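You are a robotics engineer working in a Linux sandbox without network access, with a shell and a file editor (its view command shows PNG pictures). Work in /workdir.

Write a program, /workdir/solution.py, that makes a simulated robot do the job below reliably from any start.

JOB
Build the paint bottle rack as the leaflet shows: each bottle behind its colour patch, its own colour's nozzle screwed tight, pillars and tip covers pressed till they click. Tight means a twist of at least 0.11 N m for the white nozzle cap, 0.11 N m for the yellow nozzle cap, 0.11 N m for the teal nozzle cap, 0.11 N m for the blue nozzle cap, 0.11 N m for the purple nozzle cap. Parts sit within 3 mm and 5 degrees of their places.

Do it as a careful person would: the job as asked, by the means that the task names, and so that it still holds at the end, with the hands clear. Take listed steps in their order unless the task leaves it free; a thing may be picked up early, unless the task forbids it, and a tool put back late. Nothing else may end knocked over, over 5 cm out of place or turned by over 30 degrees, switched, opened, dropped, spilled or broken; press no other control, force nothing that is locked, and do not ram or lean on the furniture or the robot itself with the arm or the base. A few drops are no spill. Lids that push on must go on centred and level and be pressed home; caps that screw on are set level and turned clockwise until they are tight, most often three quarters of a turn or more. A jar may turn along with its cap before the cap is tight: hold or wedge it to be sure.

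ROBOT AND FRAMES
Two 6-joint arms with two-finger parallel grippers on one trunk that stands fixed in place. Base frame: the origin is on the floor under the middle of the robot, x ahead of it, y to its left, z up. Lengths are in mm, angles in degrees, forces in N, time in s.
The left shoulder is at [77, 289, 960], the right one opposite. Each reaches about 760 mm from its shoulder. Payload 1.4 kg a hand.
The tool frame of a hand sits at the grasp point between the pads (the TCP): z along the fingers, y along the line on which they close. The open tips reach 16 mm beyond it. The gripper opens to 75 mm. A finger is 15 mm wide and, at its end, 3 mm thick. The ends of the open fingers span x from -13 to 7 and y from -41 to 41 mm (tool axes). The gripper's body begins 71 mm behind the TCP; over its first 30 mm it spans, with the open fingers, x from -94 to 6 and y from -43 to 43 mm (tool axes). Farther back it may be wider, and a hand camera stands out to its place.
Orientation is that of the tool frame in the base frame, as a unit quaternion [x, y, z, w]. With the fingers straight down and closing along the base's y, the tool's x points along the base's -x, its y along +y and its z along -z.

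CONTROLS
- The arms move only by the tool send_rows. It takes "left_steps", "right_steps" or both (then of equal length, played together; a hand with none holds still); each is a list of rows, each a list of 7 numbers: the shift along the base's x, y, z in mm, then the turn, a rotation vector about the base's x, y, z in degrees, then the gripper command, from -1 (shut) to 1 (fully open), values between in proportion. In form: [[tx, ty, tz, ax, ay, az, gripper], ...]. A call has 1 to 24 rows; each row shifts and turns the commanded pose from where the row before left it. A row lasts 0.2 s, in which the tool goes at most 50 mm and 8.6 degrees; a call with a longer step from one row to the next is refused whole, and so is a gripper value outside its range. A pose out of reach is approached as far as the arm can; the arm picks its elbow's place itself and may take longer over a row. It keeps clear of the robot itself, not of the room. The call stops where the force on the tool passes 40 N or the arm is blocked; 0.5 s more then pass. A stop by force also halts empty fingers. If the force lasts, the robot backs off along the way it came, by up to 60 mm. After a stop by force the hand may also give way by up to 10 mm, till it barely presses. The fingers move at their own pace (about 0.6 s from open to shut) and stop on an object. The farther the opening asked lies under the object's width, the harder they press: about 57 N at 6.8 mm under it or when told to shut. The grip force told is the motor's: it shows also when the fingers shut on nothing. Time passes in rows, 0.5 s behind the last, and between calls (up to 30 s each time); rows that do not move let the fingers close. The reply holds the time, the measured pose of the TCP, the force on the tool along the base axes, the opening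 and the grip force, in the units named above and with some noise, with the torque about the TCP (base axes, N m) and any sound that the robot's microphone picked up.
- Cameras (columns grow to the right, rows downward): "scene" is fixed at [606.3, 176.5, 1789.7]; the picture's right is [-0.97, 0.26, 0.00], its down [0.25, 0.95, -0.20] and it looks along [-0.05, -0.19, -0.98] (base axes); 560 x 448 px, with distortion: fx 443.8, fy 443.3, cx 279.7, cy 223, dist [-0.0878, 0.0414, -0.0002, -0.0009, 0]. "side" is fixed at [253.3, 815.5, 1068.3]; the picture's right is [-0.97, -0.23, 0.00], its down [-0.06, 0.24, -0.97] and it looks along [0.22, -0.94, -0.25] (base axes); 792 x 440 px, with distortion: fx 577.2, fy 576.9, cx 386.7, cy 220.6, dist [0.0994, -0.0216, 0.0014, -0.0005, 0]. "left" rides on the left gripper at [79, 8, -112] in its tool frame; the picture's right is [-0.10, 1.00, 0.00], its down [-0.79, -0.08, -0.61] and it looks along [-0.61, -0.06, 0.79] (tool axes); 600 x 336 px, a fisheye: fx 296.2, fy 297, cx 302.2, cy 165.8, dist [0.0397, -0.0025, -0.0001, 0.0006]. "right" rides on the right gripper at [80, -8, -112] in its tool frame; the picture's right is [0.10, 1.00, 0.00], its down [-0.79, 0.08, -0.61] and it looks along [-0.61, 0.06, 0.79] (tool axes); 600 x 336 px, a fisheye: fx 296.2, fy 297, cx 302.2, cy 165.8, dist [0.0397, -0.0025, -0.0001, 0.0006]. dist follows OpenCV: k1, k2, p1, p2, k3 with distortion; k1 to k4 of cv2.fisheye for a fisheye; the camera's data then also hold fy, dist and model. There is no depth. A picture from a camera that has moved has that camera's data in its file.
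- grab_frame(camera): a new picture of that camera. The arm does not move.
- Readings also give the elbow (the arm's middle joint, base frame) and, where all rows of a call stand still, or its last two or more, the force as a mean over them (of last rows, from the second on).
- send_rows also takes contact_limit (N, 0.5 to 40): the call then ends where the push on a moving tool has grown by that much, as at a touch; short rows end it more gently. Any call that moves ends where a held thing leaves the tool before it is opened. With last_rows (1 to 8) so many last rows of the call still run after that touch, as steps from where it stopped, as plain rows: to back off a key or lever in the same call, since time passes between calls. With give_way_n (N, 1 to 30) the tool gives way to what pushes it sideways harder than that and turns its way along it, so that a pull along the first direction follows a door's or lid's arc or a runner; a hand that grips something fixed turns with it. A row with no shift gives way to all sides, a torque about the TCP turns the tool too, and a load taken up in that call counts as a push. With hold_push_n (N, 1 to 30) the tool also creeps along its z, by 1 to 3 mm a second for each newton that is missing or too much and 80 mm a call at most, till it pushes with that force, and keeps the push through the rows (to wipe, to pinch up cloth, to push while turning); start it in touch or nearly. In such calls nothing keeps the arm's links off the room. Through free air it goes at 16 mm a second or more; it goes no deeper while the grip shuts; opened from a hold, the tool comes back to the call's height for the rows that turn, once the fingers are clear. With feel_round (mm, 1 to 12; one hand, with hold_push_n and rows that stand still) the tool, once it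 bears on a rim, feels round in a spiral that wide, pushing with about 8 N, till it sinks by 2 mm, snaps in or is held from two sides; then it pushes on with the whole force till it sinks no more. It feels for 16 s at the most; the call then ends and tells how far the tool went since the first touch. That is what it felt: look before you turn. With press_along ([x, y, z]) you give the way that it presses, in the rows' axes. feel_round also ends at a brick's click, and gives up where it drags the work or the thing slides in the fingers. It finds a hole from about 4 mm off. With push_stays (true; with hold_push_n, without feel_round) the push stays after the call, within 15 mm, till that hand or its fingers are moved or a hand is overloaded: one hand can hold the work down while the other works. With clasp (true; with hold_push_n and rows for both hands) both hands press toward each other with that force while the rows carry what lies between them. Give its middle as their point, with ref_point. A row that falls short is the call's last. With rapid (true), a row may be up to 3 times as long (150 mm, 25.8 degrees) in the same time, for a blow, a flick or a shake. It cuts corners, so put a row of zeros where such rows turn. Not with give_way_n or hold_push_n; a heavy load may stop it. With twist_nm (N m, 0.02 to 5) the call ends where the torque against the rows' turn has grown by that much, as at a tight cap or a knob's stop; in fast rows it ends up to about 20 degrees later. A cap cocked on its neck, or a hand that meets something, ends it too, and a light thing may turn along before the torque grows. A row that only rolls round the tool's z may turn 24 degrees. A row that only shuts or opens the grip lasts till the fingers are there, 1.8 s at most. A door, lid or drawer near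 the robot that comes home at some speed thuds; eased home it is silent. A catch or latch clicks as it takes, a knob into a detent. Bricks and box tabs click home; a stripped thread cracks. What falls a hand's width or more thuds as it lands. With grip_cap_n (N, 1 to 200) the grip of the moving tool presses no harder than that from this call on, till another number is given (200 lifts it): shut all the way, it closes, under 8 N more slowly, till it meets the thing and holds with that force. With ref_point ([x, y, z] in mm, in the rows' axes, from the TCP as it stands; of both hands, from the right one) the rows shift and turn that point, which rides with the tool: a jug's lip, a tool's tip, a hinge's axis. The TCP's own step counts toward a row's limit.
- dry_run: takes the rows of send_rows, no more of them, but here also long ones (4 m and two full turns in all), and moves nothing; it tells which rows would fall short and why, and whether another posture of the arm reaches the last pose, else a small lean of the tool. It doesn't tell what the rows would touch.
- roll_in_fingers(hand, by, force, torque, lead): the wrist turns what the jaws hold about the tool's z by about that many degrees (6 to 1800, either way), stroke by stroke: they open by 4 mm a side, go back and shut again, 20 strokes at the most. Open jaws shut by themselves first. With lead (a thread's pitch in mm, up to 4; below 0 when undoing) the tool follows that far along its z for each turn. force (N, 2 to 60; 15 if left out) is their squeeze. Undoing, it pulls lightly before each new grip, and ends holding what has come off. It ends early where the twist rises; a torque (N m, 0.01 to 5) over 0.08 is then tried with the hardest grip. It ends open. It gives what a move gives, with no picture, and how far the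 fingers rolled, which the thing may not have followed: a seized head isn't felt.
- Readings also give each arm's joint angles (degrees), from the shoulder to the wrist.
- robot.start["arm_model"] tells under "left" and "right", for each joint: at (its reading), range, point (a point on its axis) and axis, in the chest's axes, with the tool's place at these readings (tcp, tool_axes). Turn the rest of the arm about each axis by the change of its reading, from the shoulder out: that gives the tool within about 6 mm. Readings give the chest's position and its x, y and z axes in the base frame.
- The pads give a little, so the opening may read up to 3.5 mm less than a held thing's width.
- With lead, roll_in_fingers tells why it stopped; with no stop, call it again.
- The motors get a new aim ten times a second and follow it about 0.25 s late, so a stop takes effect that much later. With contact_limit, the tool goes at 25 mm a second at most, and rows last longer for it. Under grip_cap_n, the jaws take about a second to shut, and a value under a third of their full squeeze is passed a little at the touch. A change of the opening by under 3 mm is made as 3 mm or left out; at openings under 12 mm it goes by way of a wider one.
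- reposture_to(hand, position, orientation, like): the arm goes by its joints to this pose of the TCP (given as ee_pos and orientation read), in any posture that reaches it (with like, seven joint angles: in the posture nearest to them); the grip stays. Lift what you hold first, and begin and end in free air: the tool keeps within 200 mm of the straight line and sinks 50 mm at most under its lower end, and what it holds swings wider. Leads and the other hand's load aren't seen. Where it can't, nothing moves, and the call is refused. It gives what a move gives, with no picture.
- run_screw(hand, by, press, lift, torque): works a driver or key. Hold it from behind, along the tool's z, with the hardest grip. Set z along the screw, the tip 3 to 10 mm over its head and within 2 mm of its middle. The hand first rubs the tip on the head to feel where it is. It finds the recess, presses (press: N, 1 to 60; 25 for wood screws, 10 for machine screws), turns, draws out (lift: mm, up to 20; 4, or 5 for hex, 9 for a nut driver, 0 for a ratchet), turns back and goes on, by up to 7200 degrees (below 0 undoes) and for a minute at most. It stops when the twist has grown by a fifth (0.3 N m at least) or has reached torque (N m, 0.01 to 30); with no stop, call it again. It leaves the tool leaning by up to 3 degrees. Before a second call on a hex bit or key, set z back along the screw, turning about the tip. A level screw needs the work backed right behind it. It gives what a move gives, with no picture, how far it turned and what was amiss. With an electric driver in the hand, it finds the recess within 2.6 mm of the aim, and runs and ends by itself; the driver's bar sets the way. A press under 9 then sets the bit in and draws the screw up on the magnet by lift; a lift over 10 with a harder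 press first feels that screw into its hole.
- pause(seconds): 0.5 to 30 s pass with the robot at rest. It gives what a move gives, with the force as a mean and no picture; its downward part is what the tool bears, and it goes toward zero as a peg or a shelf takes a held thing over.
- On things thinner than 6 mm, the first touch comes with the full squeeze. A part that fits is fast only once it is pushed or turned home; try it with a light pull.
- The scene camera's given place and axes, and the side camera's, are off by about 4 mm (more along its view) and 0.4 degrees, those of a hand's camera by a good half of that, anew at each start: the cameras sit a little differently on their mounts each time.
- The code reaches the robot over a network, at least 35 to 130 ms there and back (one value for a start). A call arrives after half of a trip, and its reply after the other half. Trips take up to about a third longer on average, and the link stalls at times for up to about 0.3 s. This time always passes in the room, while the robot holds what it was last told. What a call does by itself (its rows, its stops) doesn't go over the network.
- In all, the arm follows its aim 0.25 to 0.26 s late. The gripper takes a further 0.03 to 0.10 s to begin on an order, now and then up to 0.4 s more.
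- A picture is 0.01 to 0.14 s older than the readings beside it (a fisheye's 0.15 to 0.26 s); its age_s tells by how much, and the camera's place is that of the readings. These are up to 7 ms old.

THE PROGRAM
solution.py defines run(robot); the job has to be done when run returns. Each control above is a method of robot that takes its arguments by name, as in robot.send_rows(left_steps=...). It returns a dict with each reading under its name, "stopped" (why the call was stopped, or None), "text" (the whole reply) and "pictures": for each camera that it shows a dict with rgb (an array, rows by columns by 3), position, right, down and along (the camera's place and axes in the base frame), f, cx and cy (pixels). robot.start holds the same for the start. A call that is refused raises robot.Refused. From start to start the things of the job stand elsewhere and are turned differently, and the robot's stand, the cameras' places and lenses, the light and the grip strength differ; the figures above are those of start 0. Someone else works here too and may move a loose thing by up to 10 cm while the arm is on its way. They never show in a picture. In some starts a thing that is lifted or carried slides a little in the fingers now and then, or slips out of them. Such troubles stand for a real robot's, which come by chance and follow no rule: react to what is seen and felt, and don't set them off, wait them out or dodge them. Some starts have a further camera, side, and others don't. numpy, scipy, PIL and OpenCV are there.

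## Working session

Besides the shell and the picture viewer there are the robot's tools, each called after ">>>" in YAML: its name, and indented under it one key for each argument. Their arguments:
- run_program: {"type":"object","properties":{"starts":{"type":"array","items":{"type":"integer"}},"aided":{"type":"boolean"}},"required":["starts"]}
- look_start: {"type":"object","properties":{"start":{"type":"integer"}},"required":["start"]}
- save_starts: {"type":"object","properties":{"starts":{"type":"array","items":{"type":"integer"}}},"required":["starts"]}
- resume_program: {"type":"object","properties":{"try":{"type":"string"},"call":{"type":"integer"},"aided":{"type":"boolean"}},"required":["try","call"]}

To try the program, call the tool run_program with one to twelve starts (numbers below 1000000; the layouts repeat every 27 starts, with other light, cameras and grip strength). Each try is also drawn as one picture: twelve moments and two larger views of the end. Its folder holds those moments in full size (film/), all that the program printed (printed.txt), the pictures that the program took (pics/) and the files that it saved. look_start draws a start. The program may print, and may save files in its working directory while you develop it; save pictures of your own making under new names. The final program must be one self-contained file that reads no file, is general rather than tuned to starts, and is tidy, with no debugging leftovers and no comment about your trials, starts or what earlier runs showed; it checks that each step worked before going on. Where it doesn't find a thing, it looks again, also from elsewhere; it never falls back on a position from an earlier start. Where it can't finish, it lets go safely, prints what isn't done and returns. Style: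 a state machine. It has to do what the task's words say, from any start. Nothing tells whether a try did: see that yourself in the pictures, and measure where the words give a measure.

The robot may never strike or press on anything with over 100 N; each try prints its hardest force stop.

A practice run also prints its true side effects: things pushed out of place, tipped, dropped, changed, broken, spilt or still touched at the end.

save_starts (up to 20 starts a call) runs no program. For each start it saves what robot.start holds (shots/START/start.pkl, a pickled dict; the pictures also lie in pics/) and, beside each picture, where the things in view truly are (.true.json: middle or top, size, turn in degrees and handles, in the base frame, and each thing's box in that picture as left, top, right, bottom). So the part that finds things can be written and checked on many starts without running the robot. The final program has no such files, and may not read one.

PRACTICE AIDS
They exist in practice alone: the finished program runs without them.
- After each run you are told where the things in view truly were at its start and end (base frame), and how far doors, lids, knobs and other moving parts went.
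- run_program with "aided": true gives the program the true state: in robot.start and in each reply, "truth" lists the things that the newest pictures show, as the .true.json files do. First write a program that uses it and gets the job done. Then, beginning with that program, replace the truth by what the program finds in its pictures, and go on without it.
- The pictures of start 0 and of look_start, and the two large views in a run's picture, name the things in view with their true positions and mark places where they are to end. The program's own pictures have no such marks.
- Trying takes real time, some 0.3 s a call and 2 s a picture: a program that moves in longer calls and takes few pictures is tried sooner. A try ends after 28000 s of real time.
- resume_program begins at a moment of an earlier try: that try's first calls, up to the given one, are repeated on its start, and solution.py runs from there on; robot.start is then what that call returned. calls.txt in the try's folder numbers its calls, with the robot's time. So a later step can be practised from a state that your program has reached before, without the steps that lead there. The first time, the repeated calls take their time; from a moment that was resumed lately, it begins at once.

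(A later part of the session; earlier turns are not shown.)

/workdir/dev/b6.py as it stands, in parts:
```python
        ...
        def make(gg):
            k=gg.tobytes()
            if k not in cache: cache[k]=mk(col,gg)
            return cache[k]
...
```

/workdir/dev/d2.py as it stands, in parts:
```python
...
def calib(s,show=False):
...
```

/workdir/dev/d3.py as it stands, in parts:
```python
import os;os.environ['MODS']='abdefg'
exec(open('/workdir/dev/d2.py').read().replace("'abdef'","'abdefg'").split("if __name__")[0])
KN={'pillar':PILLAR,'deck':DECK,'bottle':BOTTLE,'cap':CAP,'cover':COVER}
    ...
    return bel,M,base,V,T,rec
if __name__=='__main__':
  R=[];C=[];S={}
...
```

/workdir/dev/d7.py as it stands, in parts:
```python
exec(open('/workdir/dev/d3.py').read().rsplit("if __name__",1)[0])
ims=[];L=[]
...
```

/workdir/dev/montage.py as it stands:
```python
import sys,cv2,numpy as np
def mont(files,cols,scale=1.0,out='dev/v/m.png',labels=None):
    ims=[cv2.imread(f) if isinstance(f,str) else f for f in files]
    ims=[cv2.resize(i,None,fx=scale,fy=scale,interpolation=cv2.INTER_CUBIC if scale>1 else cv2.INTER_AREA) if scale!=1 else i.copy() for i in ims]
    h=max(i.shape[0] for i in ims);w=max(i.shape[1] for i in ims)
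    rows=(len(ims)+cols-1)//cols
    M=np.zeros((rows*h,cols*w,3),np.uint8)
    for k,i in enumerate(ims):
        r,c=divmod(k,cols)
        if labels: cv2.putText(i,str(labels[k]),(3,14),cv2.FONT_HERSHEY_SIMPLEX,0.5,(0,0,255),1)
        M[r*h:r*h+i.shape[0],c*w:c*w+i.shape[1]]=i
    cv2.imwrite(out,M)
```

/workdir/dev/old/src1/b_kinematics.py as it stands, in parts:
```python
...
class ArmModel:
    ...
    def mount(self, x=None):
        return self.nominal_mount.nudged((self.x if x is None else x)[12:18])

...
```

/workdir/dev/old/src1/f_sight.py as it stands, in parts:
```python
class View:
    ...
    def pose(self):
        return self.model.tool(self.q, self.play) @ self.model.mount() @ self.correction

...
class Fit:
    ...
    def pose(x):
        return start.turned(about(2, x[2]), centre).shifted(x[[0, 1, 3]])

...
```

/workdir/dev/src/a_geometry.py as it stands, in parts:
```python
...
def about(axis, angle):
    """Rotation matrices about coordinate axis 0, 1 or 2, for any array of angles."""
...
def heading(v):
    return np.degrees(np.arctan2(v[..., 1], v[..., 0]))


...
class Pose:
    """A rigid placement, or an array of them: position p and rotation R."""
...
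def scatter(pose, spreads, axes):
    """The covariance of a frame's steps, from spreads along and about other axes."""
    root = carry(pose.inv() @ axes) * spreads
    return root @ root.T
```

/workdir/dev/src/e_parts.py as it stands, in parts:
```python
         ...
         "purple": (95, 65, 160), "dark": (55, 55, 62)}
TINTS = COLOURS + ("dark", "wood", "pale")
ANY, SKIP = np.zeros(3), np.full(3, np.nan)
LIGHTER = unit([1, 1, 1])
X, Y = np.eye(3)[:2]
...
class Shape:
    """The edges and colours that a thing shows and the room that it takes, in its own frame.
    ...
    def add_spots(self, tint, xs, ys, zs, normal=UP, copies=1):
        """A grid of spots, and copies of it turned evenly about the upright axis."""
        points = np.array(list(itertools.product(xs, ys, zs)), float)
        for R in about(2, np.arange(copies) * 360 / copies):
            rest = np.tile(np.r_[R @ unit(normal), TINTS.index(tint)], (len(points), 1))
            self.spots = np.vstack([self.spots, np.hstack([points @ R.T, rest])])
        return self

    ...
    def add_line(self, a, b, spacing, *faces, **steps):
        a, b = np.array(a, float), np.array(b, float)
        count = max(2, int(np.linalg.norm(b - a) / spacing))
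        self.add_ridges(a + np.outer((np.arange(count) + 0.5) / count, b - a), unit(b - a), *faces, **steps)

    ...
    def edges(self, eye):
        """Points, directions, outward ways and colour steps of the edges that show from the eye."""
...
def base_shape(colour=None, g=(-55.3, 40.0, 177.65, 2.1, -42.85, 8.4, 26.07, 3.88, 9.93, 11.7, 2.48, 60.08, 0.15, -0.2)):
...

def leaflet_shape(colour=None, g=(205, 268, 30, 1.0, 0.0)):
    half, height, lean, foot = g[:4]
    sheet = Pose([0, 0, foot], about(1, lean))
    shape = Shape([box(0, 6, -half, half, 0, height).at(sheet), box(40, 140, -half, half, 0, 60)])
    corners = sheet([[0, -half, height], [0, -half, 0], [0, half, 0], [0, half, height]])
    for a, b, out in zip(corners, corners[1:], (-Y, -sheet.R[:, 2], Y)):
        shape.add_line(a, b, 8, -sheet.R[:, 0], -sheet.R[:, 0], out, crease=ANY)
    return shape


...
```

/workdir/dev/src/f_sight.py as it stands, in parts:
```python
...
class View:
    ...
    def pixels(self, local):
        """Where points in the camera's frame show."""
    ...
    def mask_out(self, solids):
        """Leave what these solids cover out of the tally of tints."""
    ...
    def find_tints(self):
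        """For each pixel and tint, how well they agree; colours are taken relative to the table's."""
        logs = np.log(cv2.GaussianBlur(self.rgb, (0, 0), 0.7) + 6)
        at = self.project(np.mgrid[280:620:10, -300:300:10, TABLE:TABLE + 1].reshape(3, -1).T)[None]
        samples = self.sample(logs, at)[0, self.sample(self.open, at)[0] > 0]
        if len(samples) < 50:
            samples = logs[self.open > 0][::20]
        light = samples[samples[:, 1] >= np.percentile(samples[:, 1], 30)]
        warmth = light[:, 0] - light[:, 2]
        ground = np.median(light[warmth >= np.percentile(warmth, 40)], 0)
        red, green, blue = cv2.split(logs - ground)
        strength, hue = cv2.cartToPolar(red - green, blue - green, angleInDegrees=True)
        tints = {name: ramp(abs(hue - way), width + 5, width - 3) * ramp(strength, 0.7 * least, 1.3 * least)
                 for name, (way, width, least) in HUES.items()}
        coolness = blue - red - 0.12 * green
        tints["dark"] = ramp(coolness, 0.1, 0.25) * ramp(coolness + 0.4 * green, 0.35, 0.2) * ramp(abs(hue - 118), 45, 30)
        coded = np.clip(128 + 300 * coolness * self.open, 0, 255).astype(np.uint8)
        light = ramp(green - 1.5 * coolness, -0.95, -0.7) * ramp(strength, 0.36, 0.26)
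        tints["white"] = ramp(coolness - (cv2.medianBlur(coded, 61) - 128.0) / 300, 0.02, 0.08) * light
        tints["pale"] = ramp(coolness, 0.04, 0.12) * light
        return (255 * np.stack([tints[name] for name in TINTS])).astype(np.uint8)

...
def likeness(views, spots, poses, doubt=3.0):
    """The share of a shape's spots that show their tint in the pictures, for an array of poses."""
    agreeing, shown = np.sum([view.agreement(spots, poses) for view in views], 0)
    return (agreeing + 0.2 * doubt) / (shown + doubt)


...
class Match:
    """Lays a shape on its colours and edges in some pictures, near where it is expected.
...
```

View /workdir/dev/v/m.png

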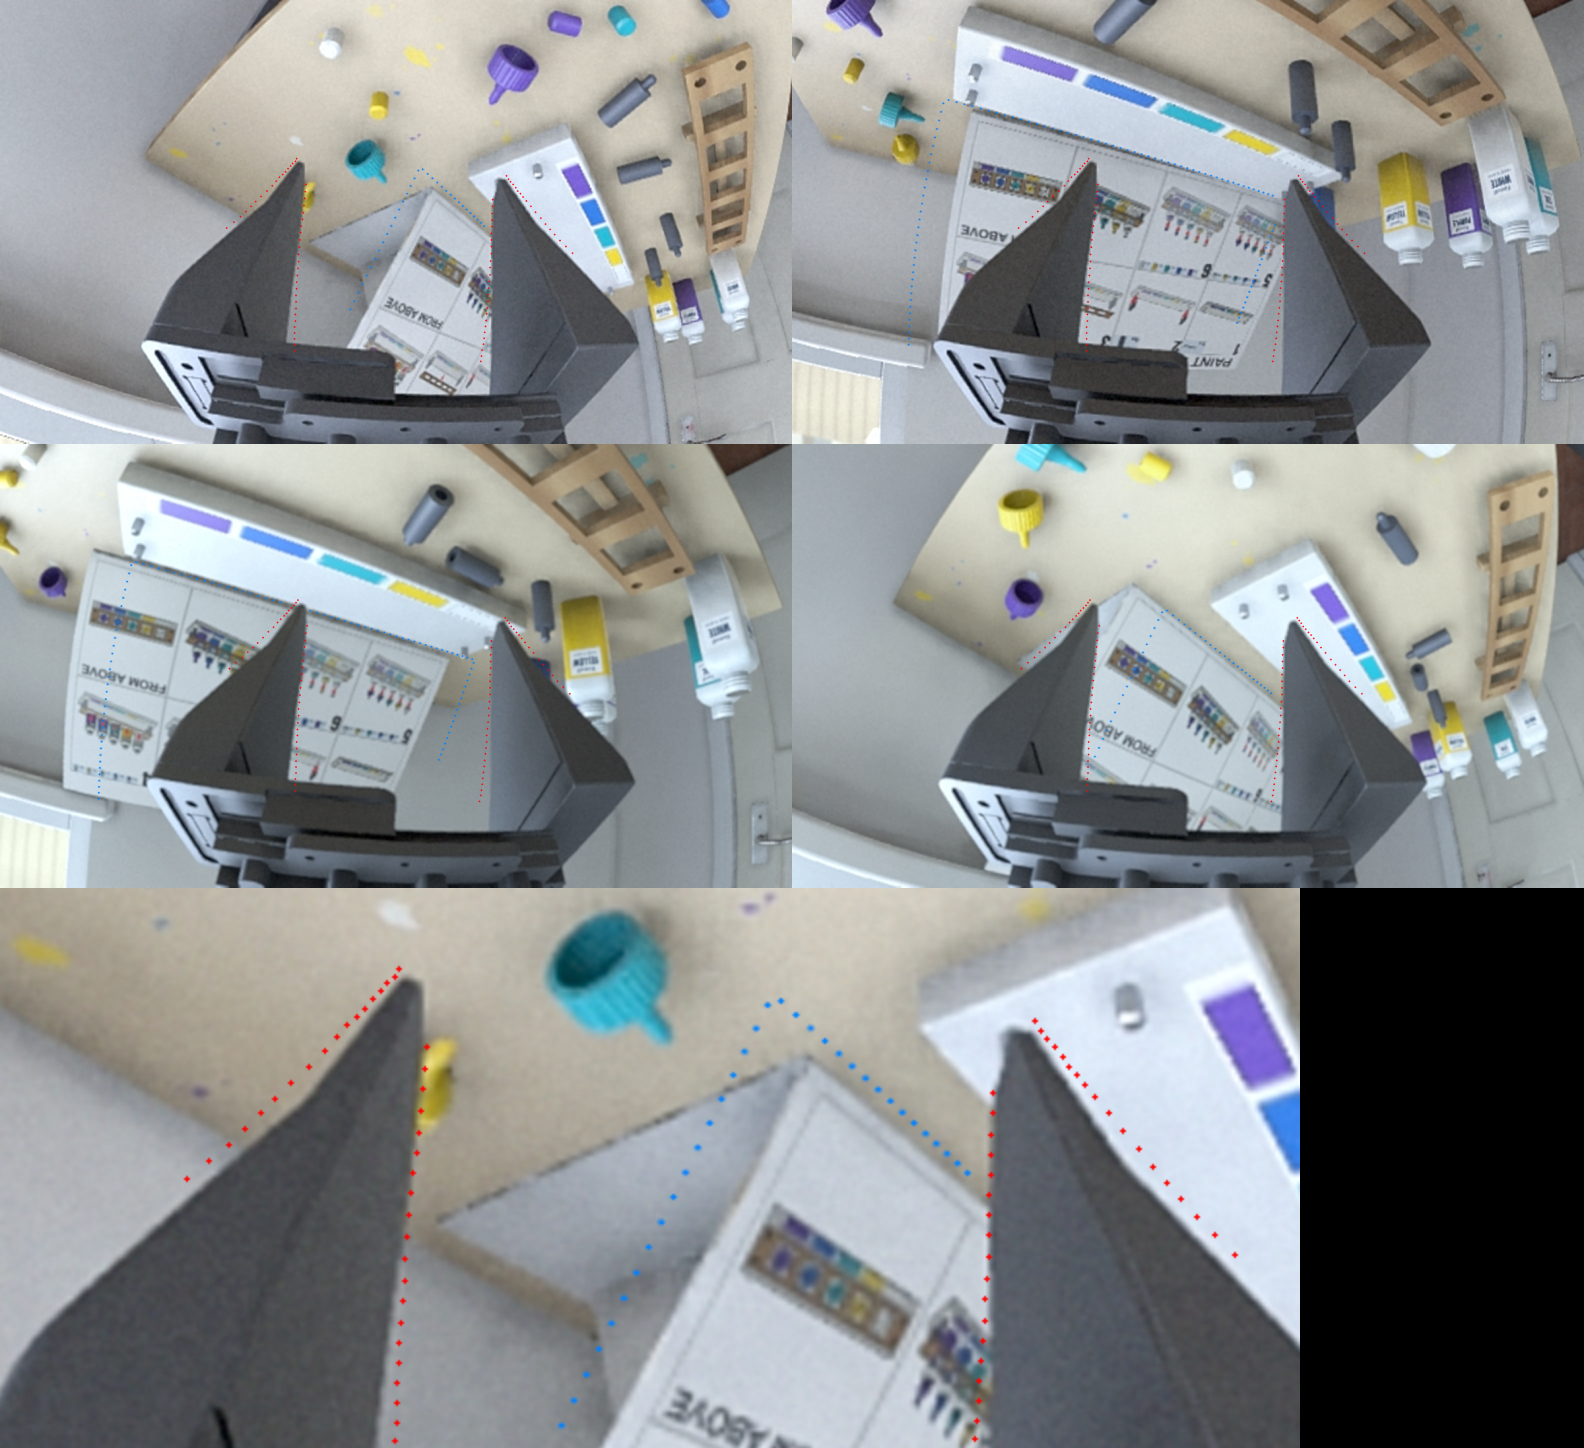

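```bash
cd /workdir; python3 - <<'E'
s=open('dev/src/e_parts.py').read()
s=s.replace('"wood", "pale")','"wood", "pale", "bare")')
s=s[:s.index('def leaflet_shape')]+'''def leaflet_shape(colour=None, g=(205, 268, 30, 1.0)):
    half, height, lean, foot = g
    sheet = Pose([0, 0, foot], about(1, lean))
    shape = Shape([box(0, 6, -half, half, 0, height).at(sheet), box(35, 125, -half, half, 0, 60)])
    corners = sheet([[0, -half, height], [0, -half, 0], [0, half, 0], [0, half, height]])
    for a, b, out in zip(corners, corners[1:], (-Y, -sheet.R[:, 2], Y)):
        shape.add_line(a, b, 10, -sheet.R[:, 0], -sheet.R[:, 0], out, crease=ANY)
    ys = np.r_[np.linspace(-1, -0.6, 7), -0.3, 0, 0.3, np.linspace(0.6, 1, 7)] * (half - 4)
    shape.add_spots("pale", [3], ys, [6]).add_spots("bare", [-5], ys, [0])
    shape.add_spots("pale", [8], [4 - half, half - 4], [15, 16, 17])
    return shape.add_spots("bare", [0, 8, 16], [-half - 6, half + 6], [0])


def fingers_shape(opening, g=(2.2, 5.6, 11.5, 0.0, 0.0)):
    shape = Shape([])
    for side in (Y, -Y):
        outer = np.array([[FINGER_EDGE, 0, 14], [FINGER_EDGE, 0, -2], [FINGER_EDGE, 0, -21]]) + np.outer(opening / 2 + np.array(g[:3]), side)
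        inner = np.array([[-4, 0, 15], [-27, 0, -8]]) + np.outer(opening / 2 + np.array(g[3:]), side)
        for a, b in zip(outer, outer[1:]):
            shape.add_line(a, b, 1.5, X, X, side, crease=LIGHTER)
        shape.add_line(*inner, 2, -side, -side, -X, crease=LIGHTER)
    return shape
'''
open('dev/src/e_parts.py','w').write(s)
s=open('dev/src/f_sight.py').read()
s=s.replace('''        return (255 * np.stack([tints''','''        tints["bare"] = 1 - tints["pale"]
        return (255 * np.stack([tints''')
open('dev/src/f_sight.py','w').write(s)
E
cat > dev/d8.py <<'E'
exec(open('/workdir/dev/d3.py').read().rsplit("if __name__",1)[0])
import inspect
def default(fn): return np.array(inspect.signature(fn).parameters['g'].default,float)
def geo(m,views,make,g,sig):
    """residuals and geometry Jacobian for a match (relative to its final pose)"""
    R=[];J=[];S=[];sh=make(g);k=0;shs=[make(g+.002*e) for e in np.eye(len(g))]
    for v,e in zip(views,m.edges):
        n=len(e.at)
        if not n: continue
        loc=v.pose.inv()@m.pose;eye=loc.inv().p
        def near(shape):
            at=v.pixels(loc(shape.edges(eye)[0]));return at[np.linalg.norm(at[None]-e.at[:,None],axis=2).argmin(1)]
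        a0=near(sh);j=np.stack([((near(x)-a0)*e.normal).sum(1)/.002 for x in shs],1);j[abs(j)>30]=0
        f=m.found[k:k+n];R.append((m.shift[k:k+n]+((e.at-a0)*e.normal).sum(1))[f]);J.append(j[f]);S.append(e.slope[f]);k+=n
    return np.concatenate(R),np.vstack(J),np.vstack(S)
def solve(items,g,sig,scale=.5):
    A=np.diag(np.array(sig,float)**-2);b=np.zeros(len(g))
    for r,J,S,cov,step in items:
        w=4/(1+(r/scale)**2)/np.sqrt(len(r))*2;val,vec=np.linalg.eigh(cov);root=vec*np.sqrt(np.maximum(val,0));X=S@root;r=r+S@step
        Ai=np.linalg.inv(X.T@(w[:,None]*X)+np.eye(6));B=X.T@(w[:,None]*J)
        A+=J.T@(w[:,None]*J)-B.T@Ai@B;b+=J.T@(w*r)-B.T@Ai@(X.T@(w*r))
    return g+np.linalg.solve(A,b),np.sqrt(np.diag(np.linalg.inv(A)))
if __name__=='__main__':
  W={}
  for s in DATA:
    bel,M,base,V=calib(s);W[s]=M,base,[V[i] for i in (1,2,5,6,9,10,11,12,13,14,18,19,22,23)]
    for v in W[s][2]: v.mask_out([x.at(base.pose) for x in base_shape().solids])
  g=default(fingers_shape)
  for it in range(4):
    items=[];out=[]
    for s,(M,base,V) in W.items():
      for h in M:
        vs=[copy.copy(v) for v in V if v.d['cam']==h][:5]
        for v in vs: v.pose=M[h].mount
        cov=scatter(Pose(),[1.5,1.5,2.5,.3,.3,.3],M[h].mount);m=Match(vs,fingers_shape(74.9,g),Pose(),cov,[],True)
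        items.append((*geo(m,vs,lambda g:fingers_shape(74.9,g),g,0),cov,m.step));out.append([m.support,*(M[h].mount.R.T@(m.pose(TIP)-TIP))])
    g,d=solve(items,g,[2]*5);out=np.array(out);print('FING',g,d,out.mean(0),out.std(0),out[:,0].min())
  g=default(leaflet_shape)
  for it in range(4):
    items=[];out=[]
    for s,(M,base,V) in W.items():
        p=base.pose@Pose([83,5,-22.6]);cov=scatter(p,[8,22,0,0,0,4],p);m=Match(V,leaflet_shape(None,g),p,cov,[x.at(base.pose) for x in base_shape().solids])
        out.append([m.support,*base.pose.inv()(m.pose.p)[:2],heading(m.pose.R[:,0])-heading(base.pose.R[:,0]),likeness(V,leaflet_shape(None,g).spots,Pose(m.pose.p[None],m.pose.R[None]))[0],*m.pose.p[:2],heading(m.pose.R[:,0])])
        if m.support>.3: items.append((*geo(m,V,lambda g:leaflet_shape(None,g),g,0),cov,m.step))
    g,d=solve(items,g,[10,1,3,3],1.5 if it<2 else .6);print('LEAF',g,d,np.mean(out,0)[0])
  print(np.array(out).T)
E
python3 dev/d8.py | grep -v "B0\."
```

```text
FING [ 3.4   5.74 11.47 -0.21  0.54] [0.25 0.26 0.28 0.13 0.13] [ 0.65  0.09  1.27 -0.8 ] [0.08 1.02 1.11 2.11] 0.31794871794871793
FING [ 3.7   6.15 11.79 -0.26  0.7 ] [0.19 0.21 0.23 0.12 0.12] [ 0.88  0.08  1.41 -0.28] [0.08 1.06 1.14 2.26] 0.5205128205128206
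FING [ 3.8   6.27 11.91 -0.29  0.75] [0.19 0.21 0.23 0.12 0.12] [ 0.88  0.08  1.67 -0.02] [0.07 1.06 1.14 2.26] 0.5230769230769231
FING [ 3.85  6.32 11.98 -0.31  0.76] [0.2  0.21 0.23 0.12 0.12] [0.88 0.08 1.77 0.02] [0.07 1.06 1.14 2.26] 0.5205128205128206
LEAF [204.95 268.    30.29   1.4 ] [0.07 1.   0.12 0.15] 0.4532544950867804
LEAF [204.92 268.    30.59   1.87] [0.07 1.   0.11 0.14] 0.4774756967366114
LEAF [204.92 267.99  30.83   2.22] [0.08 1.   0.13 0.17] 0.48447508195901384
LEAF [204.91 267.99  31.01   2.49] [0.08 1.   0.14 0.17] 0.49418794237642333
[[  0.71   0.51   0.41   0.4    0.38   0.58   0.3    0.53   0.58   0.6    0.29   0.53   0.61]
 [ 69.35  83.09  82.97  86.39  86.52  75.16  74.16  72.77  86.13  80.45  78.4   85.49  94.31]
 [ 25.7   44.88 -16.42  -7.31   1.34  21.35   0.43   1.85  -8.22  22.1    7.99 -21.57 -16.33]
 [ -2.74   2.29  -1.48  -1.55   2.86  -1.1   -2.69   2.06   2.02  -1.8   -1.52  -4.47  -2.12]
 [  0.85   0.74   0.7    0.73   0.65   0.76   0.56   0.75   0.74   0.75   0.62   0.72   0.67]
 [553.53 666.1  717.24 728.85 573.58 609.79 716.07 615.33 671.37 618.82 569.36 669.33 676.23]
 [100.05  66.64  54.65 -85.55  21.46  43.23  29.1  -77.83 -93.79  39.97  31.41 -44.9  -99.18]
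 [ -2.49   2.18  -1.19  -1.22   3.01  -0.85  -2.32   2.21   1.75  -2.35  -1.6   -4.12  -1.96]]
```

```bash
cd /workdir; ls; ls dev dev/src; wc -l dev/src/*.py; cat dev/lib.py
```

```text
dev
pics
runs
shots
solution.py
start0
dev:
__pycache__
a1.py
a2.py
a3.py
a4.py
a5.py
a6.py
a7.py
a8.py
b1.py
b2.py
b3.py
b4.py
b5.py
b6.py
b7.py
b8.py
ba.pkl
ba.py
bench.pkl
c1.py
c2.py
c3.py
c4.py
calib.pkl
cam.py
col.py
d1.py
d2.py
d3.pkl
d3.py
d4.py
d5.py
d6.py
d7.py
d8.py
exp.py
exp2.py
explore.py
explore2.py
kin.py
lib.py
m.py
montage.py
obs.pkl
old
src
v
views.pkl
vis.py

dev/src:
a_geometry.py
aa_belief.py
b_kinematics.py
c_arm.py
d_shapes.py
e_parts.py
f_sight.py
g_table.py
h_plans.py
j_hands.py
  111 dev/src/a_geometry.py
   63 dev/src/aa_belief.py
  148 dev/src/b_kinematics.py
  166 dev/src/c_arm.py
   87 dev/src/d_shapes.py
  187 dev/src/e_parts.py
  209 dev/src/f_sight.py
  108 dev/src/g_table.py
  164 dev/src/h_plans.py
  131 dev/src/j_hands.py
 1374 total
import pickle,glob,time,sys,json,os,numpy as np
sys.path.insert(0,'/workdir/dev')
from montage import mont
for f in sorted(glob.glob('/workdir/dev/src/[%s]*_*.py'%os.environ.get('MODS','a-y')),key=lambda f:os.path.basename(f).split('_')[0]): exec(compile(open(f).read(),f,'exec'))
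np.set_printoptions(precision=2,suppress=True,linewidth=200)
def alltruth(s):
    T=[]
    for f in glob.glob('/workdir/shots/%d/pics/*.true.json'%s):
        for t in json.load(open(f))['things']:
            if not any(u['name']==t['name'] and u['centre']==t['centre'] for u in T): T.append(t)
    return T
DATA={int(f.split('start')[1].split('/')[0]):f for f in sorted(glob.glob('/workdir/runs/02[5-7]_start*/views.pkl'))}
def picture(v,matches=(),box_=None,sc=2,gamma=.75,shapes=()):
    x0,y0,w,h=box_ or (0,0,v.rgb.shape[1],v.rgb.shape[0])
    im=cv2.resize((255*(v.rgb[y0:y0+h,x0:x0+w,::-1]/255.)**gamma).astype(np.uint8),None,fx=sc,fy=sc,interpolation=cv2.INTER_CUBIC)
    def dots(uv,col,r=7):
        for u in (uv-[x0,y0]+.5)*sc-.5:
            if abs(u).max()<3000: cv2.circle(im,tuple((u*8).astype(int)),r,col,-1,cv2.LINE_AA,3)
    for m,ok in matches:
        e=m.edges[0]
        if hasattr(m,'found') and len(m.found)==len(e.at): dots((e.at+m.shift[:,None]*e.normal)[m.found],(0,255,0),9)
        dots(e.at,(0,0,255) if ok else (255,0,255))
    for shape,pose in shapes: dots(Edges(v,shape,pose,[],1).at,(255,128,0))
    return im
```

```bash
cd /workdir/dev/src; cat a_geometry.py aa_belief.py b_kinematics.py
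```

```text
import copy
import itertools

import cv2
import numpy as np
from scipy.spatial.transform import Rotation

UP = np.array([0.0, 0.0, 1.0])


def unit(v):
    v = np.asarray(v, float)
    return v / (np.linalg.norm(v, axis=-1, keepdims=True) + 1e-12)


def turn(w):
    """Rotation matrix of a rotation vector in degrees."""
    return Rotation.from_rotvec(np.asarray(w, float), degrees=True).as_matrix()


def turn_of(R):
    return Rotation.from_matrix(R).as_rotvec(degrees=True)


def about(axis, angle):
    """Rotation matrices about coordinate axis 0, 1 or 2, for any array of angles."""
    a = np.radians(angle)
    c, s = np.cos(a), np.sin(a)
    i, j = (axis + 1) % 3, (axis + 2) % 3
    R = np.zeros(np.shape(a) + (3, 3))
    R[..., axis, axis] = 1
    R[..., i, i] = R[..., j, j] = c
    R[..., j, i], R[..., i, j] = s, -s
    return R


def heading(v):
    return np.degrees(np.arctan2(v[..., 1], v[..., 0]))


def toward(azimuth):
    return about(2, azimuth)[:, 0]


def wrap(angle, period=360.0):
    return (angle + period / 2) % period - period / 2


def angle_between(a, b):
    return float(np.degrees(np.arccos(np.clip(unit(a) @ unit(b), -1, 1))))


def swing(a, b):
    """The smallest rotation that takes direction a to direction b."""
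    return turn(unit(np.cross(a, b)) * angle_between(a, b))


class Pose:
    """A rigid placement, or an array of them: position p and rotation R."""

    def __init__(self, p=(0, 0, 0), R=None):
        self.p = np.array(p, float)
        self.R = np.eye(3) if R is None else np.array(R, float)

    def __matmul__(self, other):
        return Pose(self.p + (self.R @ other.p[..., None])[..., 0], self.R @ other.R)

    def __call__(self, points):
        p = self.p if self.p.ndim == 1 else self.p[..., None, :]
        return np.asarray(points, float) @ np.swapaxes(self.R, -1, -2) + p

    def __getitem__(self, index):
        return Pose(self.p[index], self.R[index])

    def inv(self):
        back = np.swapaxes(self.R, -1, -2)
        return Pose(-(back @ self.p[..., None])[..., 0], back)

    def shifted(self, d):
        return Pose(self.p + d, self.R)

    def turned(self, R, centre):
        return Pose(centre + R @ (self.p - centre), R @ self.R)

    def nudged(self, x):
        return Pose(self.p + x[:3], turn(x[3:6]) @ self.R)

    def to(self, other):
        """The nudge that leads to the other pose."""
        return np.r_[other.p - self.p, turn_of(other.R @ self.R.T)]


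def spin(angle):
    """Poses turned about the upright axis."""
    return Pose(np.zeros(np.shape(angle) + (3,)), about(2, angle))


def stepped(x):
    """The poses reached by small steps: three shifts in mm, then three turns in degrees."""
    return Pose((turn(x[..., 3:] / 2) @ x[..., :3, None])[..., 0], turn(x[..., 3:]))


def carry(pose):
    """The matrix that tells a small step of a frame in the axes in which its pose is given."""
    return np.block([[pose.R, np.radians(np.cross(pose.p, pose.R.T).T)], [np.zeros((3, 3)), pose.R]])


def scatter(pose, spreads, axes):
    """The covariance of a frame's steps, from spreads along and about other axes."""
    root = carry(pose.inv() @ axes) * spreads
    return root @ root.T
class Belief:
    """A Kalman filter over the poses of all frames and the errors of the arms."""

    def __init__(self):
        self.frames, self.covariance = [], np.zeros((0, 0))

    def enrol(self, frame, size):
        self.frames.append(frame)
        self.covariance = np.pad(self.covariance, (0, size))
        return slice(len(self.covariance) - size, len(self.covariance))

    def sensitivity(self, frame, observer=None):
        """How each unknown moves a frame as seen from another one."""
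        H, back = np.zeros((6, len(self.covariance))), frame.pose.inv()
        for sign, link in ((1, frame), (-1, observer)):
            while link is not None:
                H[:, link.slot] += sign * carry(back @ link.pose) @ link.motion()
                link = link.parent
        return H

    def between(self, frame, observer=None):
        H = self.sensitivity(frame, observer)
        return H @ self.covariance @ H.T

    def update(self, frame, observer, information, pull, trust=True):
        """Take in a measurement of a frame from an observer; without trust only the estimates move."""
        H = self.sensitivity(frame, observer)
        shared = self.covariance @ H.T
        gain = shared @ np.linalg.inv(np.eye(6) + information @ H @ shared)
        if trust:
            gained = gain @ information @ shared.T
            self.covariance -= (gained + gained.T) / 2
        change = gain @ pull
        for other in self.frames:
            other.adjust(change[other.slot])


class Frame:
    """A frame that rides on its parent, or stands in the room, at a pose that is known only roughly."""

    def __init__(self, belief, local, parent=None, spreads=0.0, size=6):
        self.belief, self.local, self.parent = belief, local, parent
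        self.slot = belief.enrol(self, size)
        self.restart(np.eye(size) * np.square(spreads))

    @property
    def pose(self):
        return self.local if self.parent is None else self.parent.pose @ self.local

    def motion(self):
        return np.eye(6)

    def adjust(self, change):
        if change.any():
            self.local = self.local @ stepped(change)

    def restart(self, covariance):
        everything = self.belief.covariance
        everything[self.slot] = everything[:, self.slot] = 0
        everything[self.slot, self.slot] = covariance

    def loosen(self, spreads, axes):
        self.belief.covariance[self.slot, self.slot] += scatter(self.pose, spreads, axes)
SIDE = {"left": 1.0, "right": -1.0}
JOINT_RANGE = np.array([[-148, 173], [-88, 118], [21, 175], [-88, 88], [2, 178], [-118, 118]], float)
LINKS = np.array([[20, 0, 0], [0, 0, 264], [245, 0, 60], [74, 0, 0], [0, 0, 0], [166.3, 0, -44]], float)
LINK_MASS = np.array([0, 1.4, 1.0, 0.45, 0.4, 0.7])
LINK_CENTRE = np.array([[0, 0, 0], [0, 0, 132], [122, 0, 30], [37, 0, 0], [30, 0, 0], [90, 0, 0]], float)
FLANGE = np.array([[0, 0, 1], [0, 1, 0], [-1, 0, 0]], float)
STIFFNESS = np.array([1.4, 1.4, 1.4, 0.175, 0.175, 0.175])


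def hand_rotation(azimuth, lean, roll=0.0):
    """Fingers leaning from straight down toward the azimuth, the camera on the lower side."""
    return about(2, azimuth) @ about(1, 90 - lean) @ about(0, roll) @ FLANGE


def shoulder(hand):
    return np.array([60.0, 300.0 * SIDE[hand], 960.0])


def chain(hand, q):
    """Origins, frames and axes of the six joints and the tool's place, for any array of joint vectors."""
    s = SIDE[hand]
    q = np.asarray(q, float)
    p = np.broadcast_to(shoulder(hand), q.shape[:-1] + (3,))
    R = np.eye(3)
    origins, frames, axes = [], [], []
    for j, (axis, sign, zero) in enumerate(((2, -s, 0), (1, 1, 0), (1, 1, 90), (1, 1, 0), (2, s, 90), (0, -s, 0))):
        R = R @ about(axis, sign * (q[..., j] - zero))
        origins.append(p)
        frames.append(R)
        axes.append(sign * R[..., axis])
        p = p + R @ LINKS[j]
    return np.stack(origins, -2), np.stack(frames, -3), np.stack(axes, -2), p, R @ FLANGE


def forward(hand, q):
    return Pose(*chain(hand, q)[3:])


def jacobian(hand, q, point=None):
    """Shift (mm) and turn (degrees) at the point for one degree of each joint."""
    origins, _, axes, tcp, _ = chain(hand, q)
    arms = (tcp if point is None else point) - origins
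    return np.vstack([np.cross(axes, arms).T * np.pi / 180, axes.T])


def gravity_torque(hand, q):
    origins, frames, axes, _, _ = chain(hand, q)
    centres = origins + np.einsum("...jab,jb->...ja", frames, LINK_CENTRE)
    mass = LINK_MASS[::-1].cumsum()[::-1]
    moment = np.flip(np.flip(centres * LINK_MASS[:, None], -2).cumsum(-2), -2) - origins * mass[:, None]
    return (axes * np.cross(moment, -0.00981 * UP)).sum(-1)


def inverse(hand, pose):
    """Joint angles for any array of tool poses; the elbow reads below its range where the arm is too short."""
    s = SIDE[hand]
    wrist = pose.p - 44 * pose.R[..., 0] - 166.3 * pose.R[..., 2] - shoulder(hand)
    azimuth = heading(wrist)
    local = about(2, -azimuth) @ pose.R
    yaw = np.degrees(np.arcsin(np.clip(local[..., 1, 2], -1, 1)))
    pitch = wrap(np.degrees(np.arctan2(-local[..., 2, 2], local[..., 0, 2])) - 90) + 90
    roll = np.degrees(np.arctan2(-local[..., 1, 0], local[..., 1, 1]))
    out = np.hypot(wrist[..., 0], wrist[..., 1]) - 20 - 74 * np.cos(np.radians(pitch))
    up = wrist[..., 2] + 74 * np.sin(np.radians(pitch))
    upper, fore = 264.0, np.hypot(245, 60)
    bend = np.arccos(np.clip((out * out + up * up - upper * upper - fore * fore) / (2 * upper * fore), -1, 1))
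    q1 = np.degrees(np.arctan2(out, up) - np.arctan2(fore * np.sin(bend), upper + fore * np.cos(bend)))
    q2 = np.degrees(bend + np.arctan2(60, 245))
    return np.stack([-s * azimuth, q1, q2, pitch - q1 - q2 + 90, 90 + s * yaw, s * roll], -1)


def joint_margin(q):
    return np.minimum(q - JOINT_RANGE[:, 0], JOINT_RANGE[:, 1] - q).min(-1)


def freedom(q):
    """How far the arm is from its limits: degrees for the joints, millimetres of spare reach for the elbow."""
    spare = 515.5 - 516.2 * np.cos(np.radians(q[..., 2] - 13.8) / 2)
    return np.minimum(np.minimum(joint_margin(q), spare), 76 - abs(q[..., 4] - 90))


def read_joints(reply, hand):
    """Joint angles refined with the finer readings of the tool's pose."""
    q = np.array(reply[hand + "_joint angles"], float)[[0, 1, 3, 4, 5, 6]]
    tool = forward(hand, q)
    R = Rotation.from_quat(reply[hand + "_orientation"]).as_matrix()
    weight = np.array([20.0] * 3 + [20.0] * 3)
    miss = np.r_[reply[hand + "_ee_pos"] - tool.p, turn_of(R @ tool.R.T)] * weight
    A = np.vstack([jacobian(hand, q) * weight[:, None], 30 * np.eye(6)])
    return q + np.linalg.lstsq(A, np.r_[miss, np.zeros(6)], rcond=None)[0]


class ArmModel(Frame):
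    """The tool's true frame for given joint readings, and the camera that rides on it.

    Each joint has an error of its zero, a sag under gravity, play in its gears, and a rest that drifts with the posture.
    """

    EXPECTED = np.array([[0] * 6, [0, 0.05, 0.05, 0.4, 0.4, 0], [0.1, 0.06, 0.04, 0.04, 0.05, 0.05], [0] * 6])
    SPREADS = np.array([[1, 3, 3, 3, 3, 3], [0.01, 0.04, 0.04, 0.1, 0.15, 0.01], [0.03] * 6, [0.08, 0.08, 0.08, 0.12, 0.12, 0.12]])
    FOOT_SPREADS = [12, 12, 12, 2, 2, 2]
    MOUNT_SPREADS = [1.5, 1.5, 2.5, 0.3, 0.3, 0.3]

    def __init__(self, belief, hand):
        s = SIDE[hand]
        self.hand, self.errors = hand, self.EXPECTED.copy()
        self.q, self.play = np.zeros(6), np.zeros(6)
        foot = Frame(belief, Pose(shoulder(hand)), None, self.FOOT_SPREADS)
        super().__init__(belief, Pose(), foot, self.SPREADS.ravel(), self.SPREADS.size)
        view = np.array([[-0.0975 * s, -0.7873, -0.6089], [0.9953, -0.077 * s, -0.0597 * s], [0, -0.6118, 0.791]])
        self.mount = Pose([79.5, 7.7 * s, -112.4], Rotation.from_matrix(view).as_matrix())
        self.camera = Frame(belief, self.mount, self, self.MOUNT_SPREADS)

    def causes(self, q):
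        return np.stack(np.broadcast_arrays(1.0, gravity_torque(self.hand, q), self.play, 1.0), -2)

    def bend(self, q):
        return (self.causes(q) * self.errors).sum(-2)

    def from_foot(self, q):
        return forward(self.hand, q + self.bend(q)).shifted(-shoulder(self.hand))

    def tools(self, q):
        return self.parent.pose @ self.from_foot(q)

    def joints(self, pose):
        """Joint readings at which the tool truly has this pose."""
        bent = inverse(self.hand, (self.parent.pose.inv() @ pose).shifted(shoulder(self.hand)))
        return bent - self.bend(bent - self.errors[0])

    def stand(self, q, play):
        """Take new readings; the farther the joints went, the less is known of the drift."""
        kept = np.exp(-np.linalg.norm(q - self.q) / 40 - 0.15 * np.minimum(abs(q - self.q), 1))
        drift, covariance = np.arange(self.slot.stop - 6, self.slot.stop), self.belief.covariance
        covariance[drift] *= kept[:, None]
        covariance[:, drift] *= kept
        covariance[drift, drift] += (1 - kept ** 2) * self.SPREADS[-1] ** 2
        self.errors[-1] *= kept
        self.q, self.play = q, play
        self.local = self.from_foot(q)

    def motion(self):
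        J = np.kron(np.eye(2), self.local.R.T) @ jacobian(self.hand, self.q + self.bend(self.q))
        return np.hstack([J * cause for cause in self.causes(self.q)])

    def adjust(self, change):
        self.errors = self.errors + change.reshape(-1, 6)
        self.local = self.from_foot(self.q)
```

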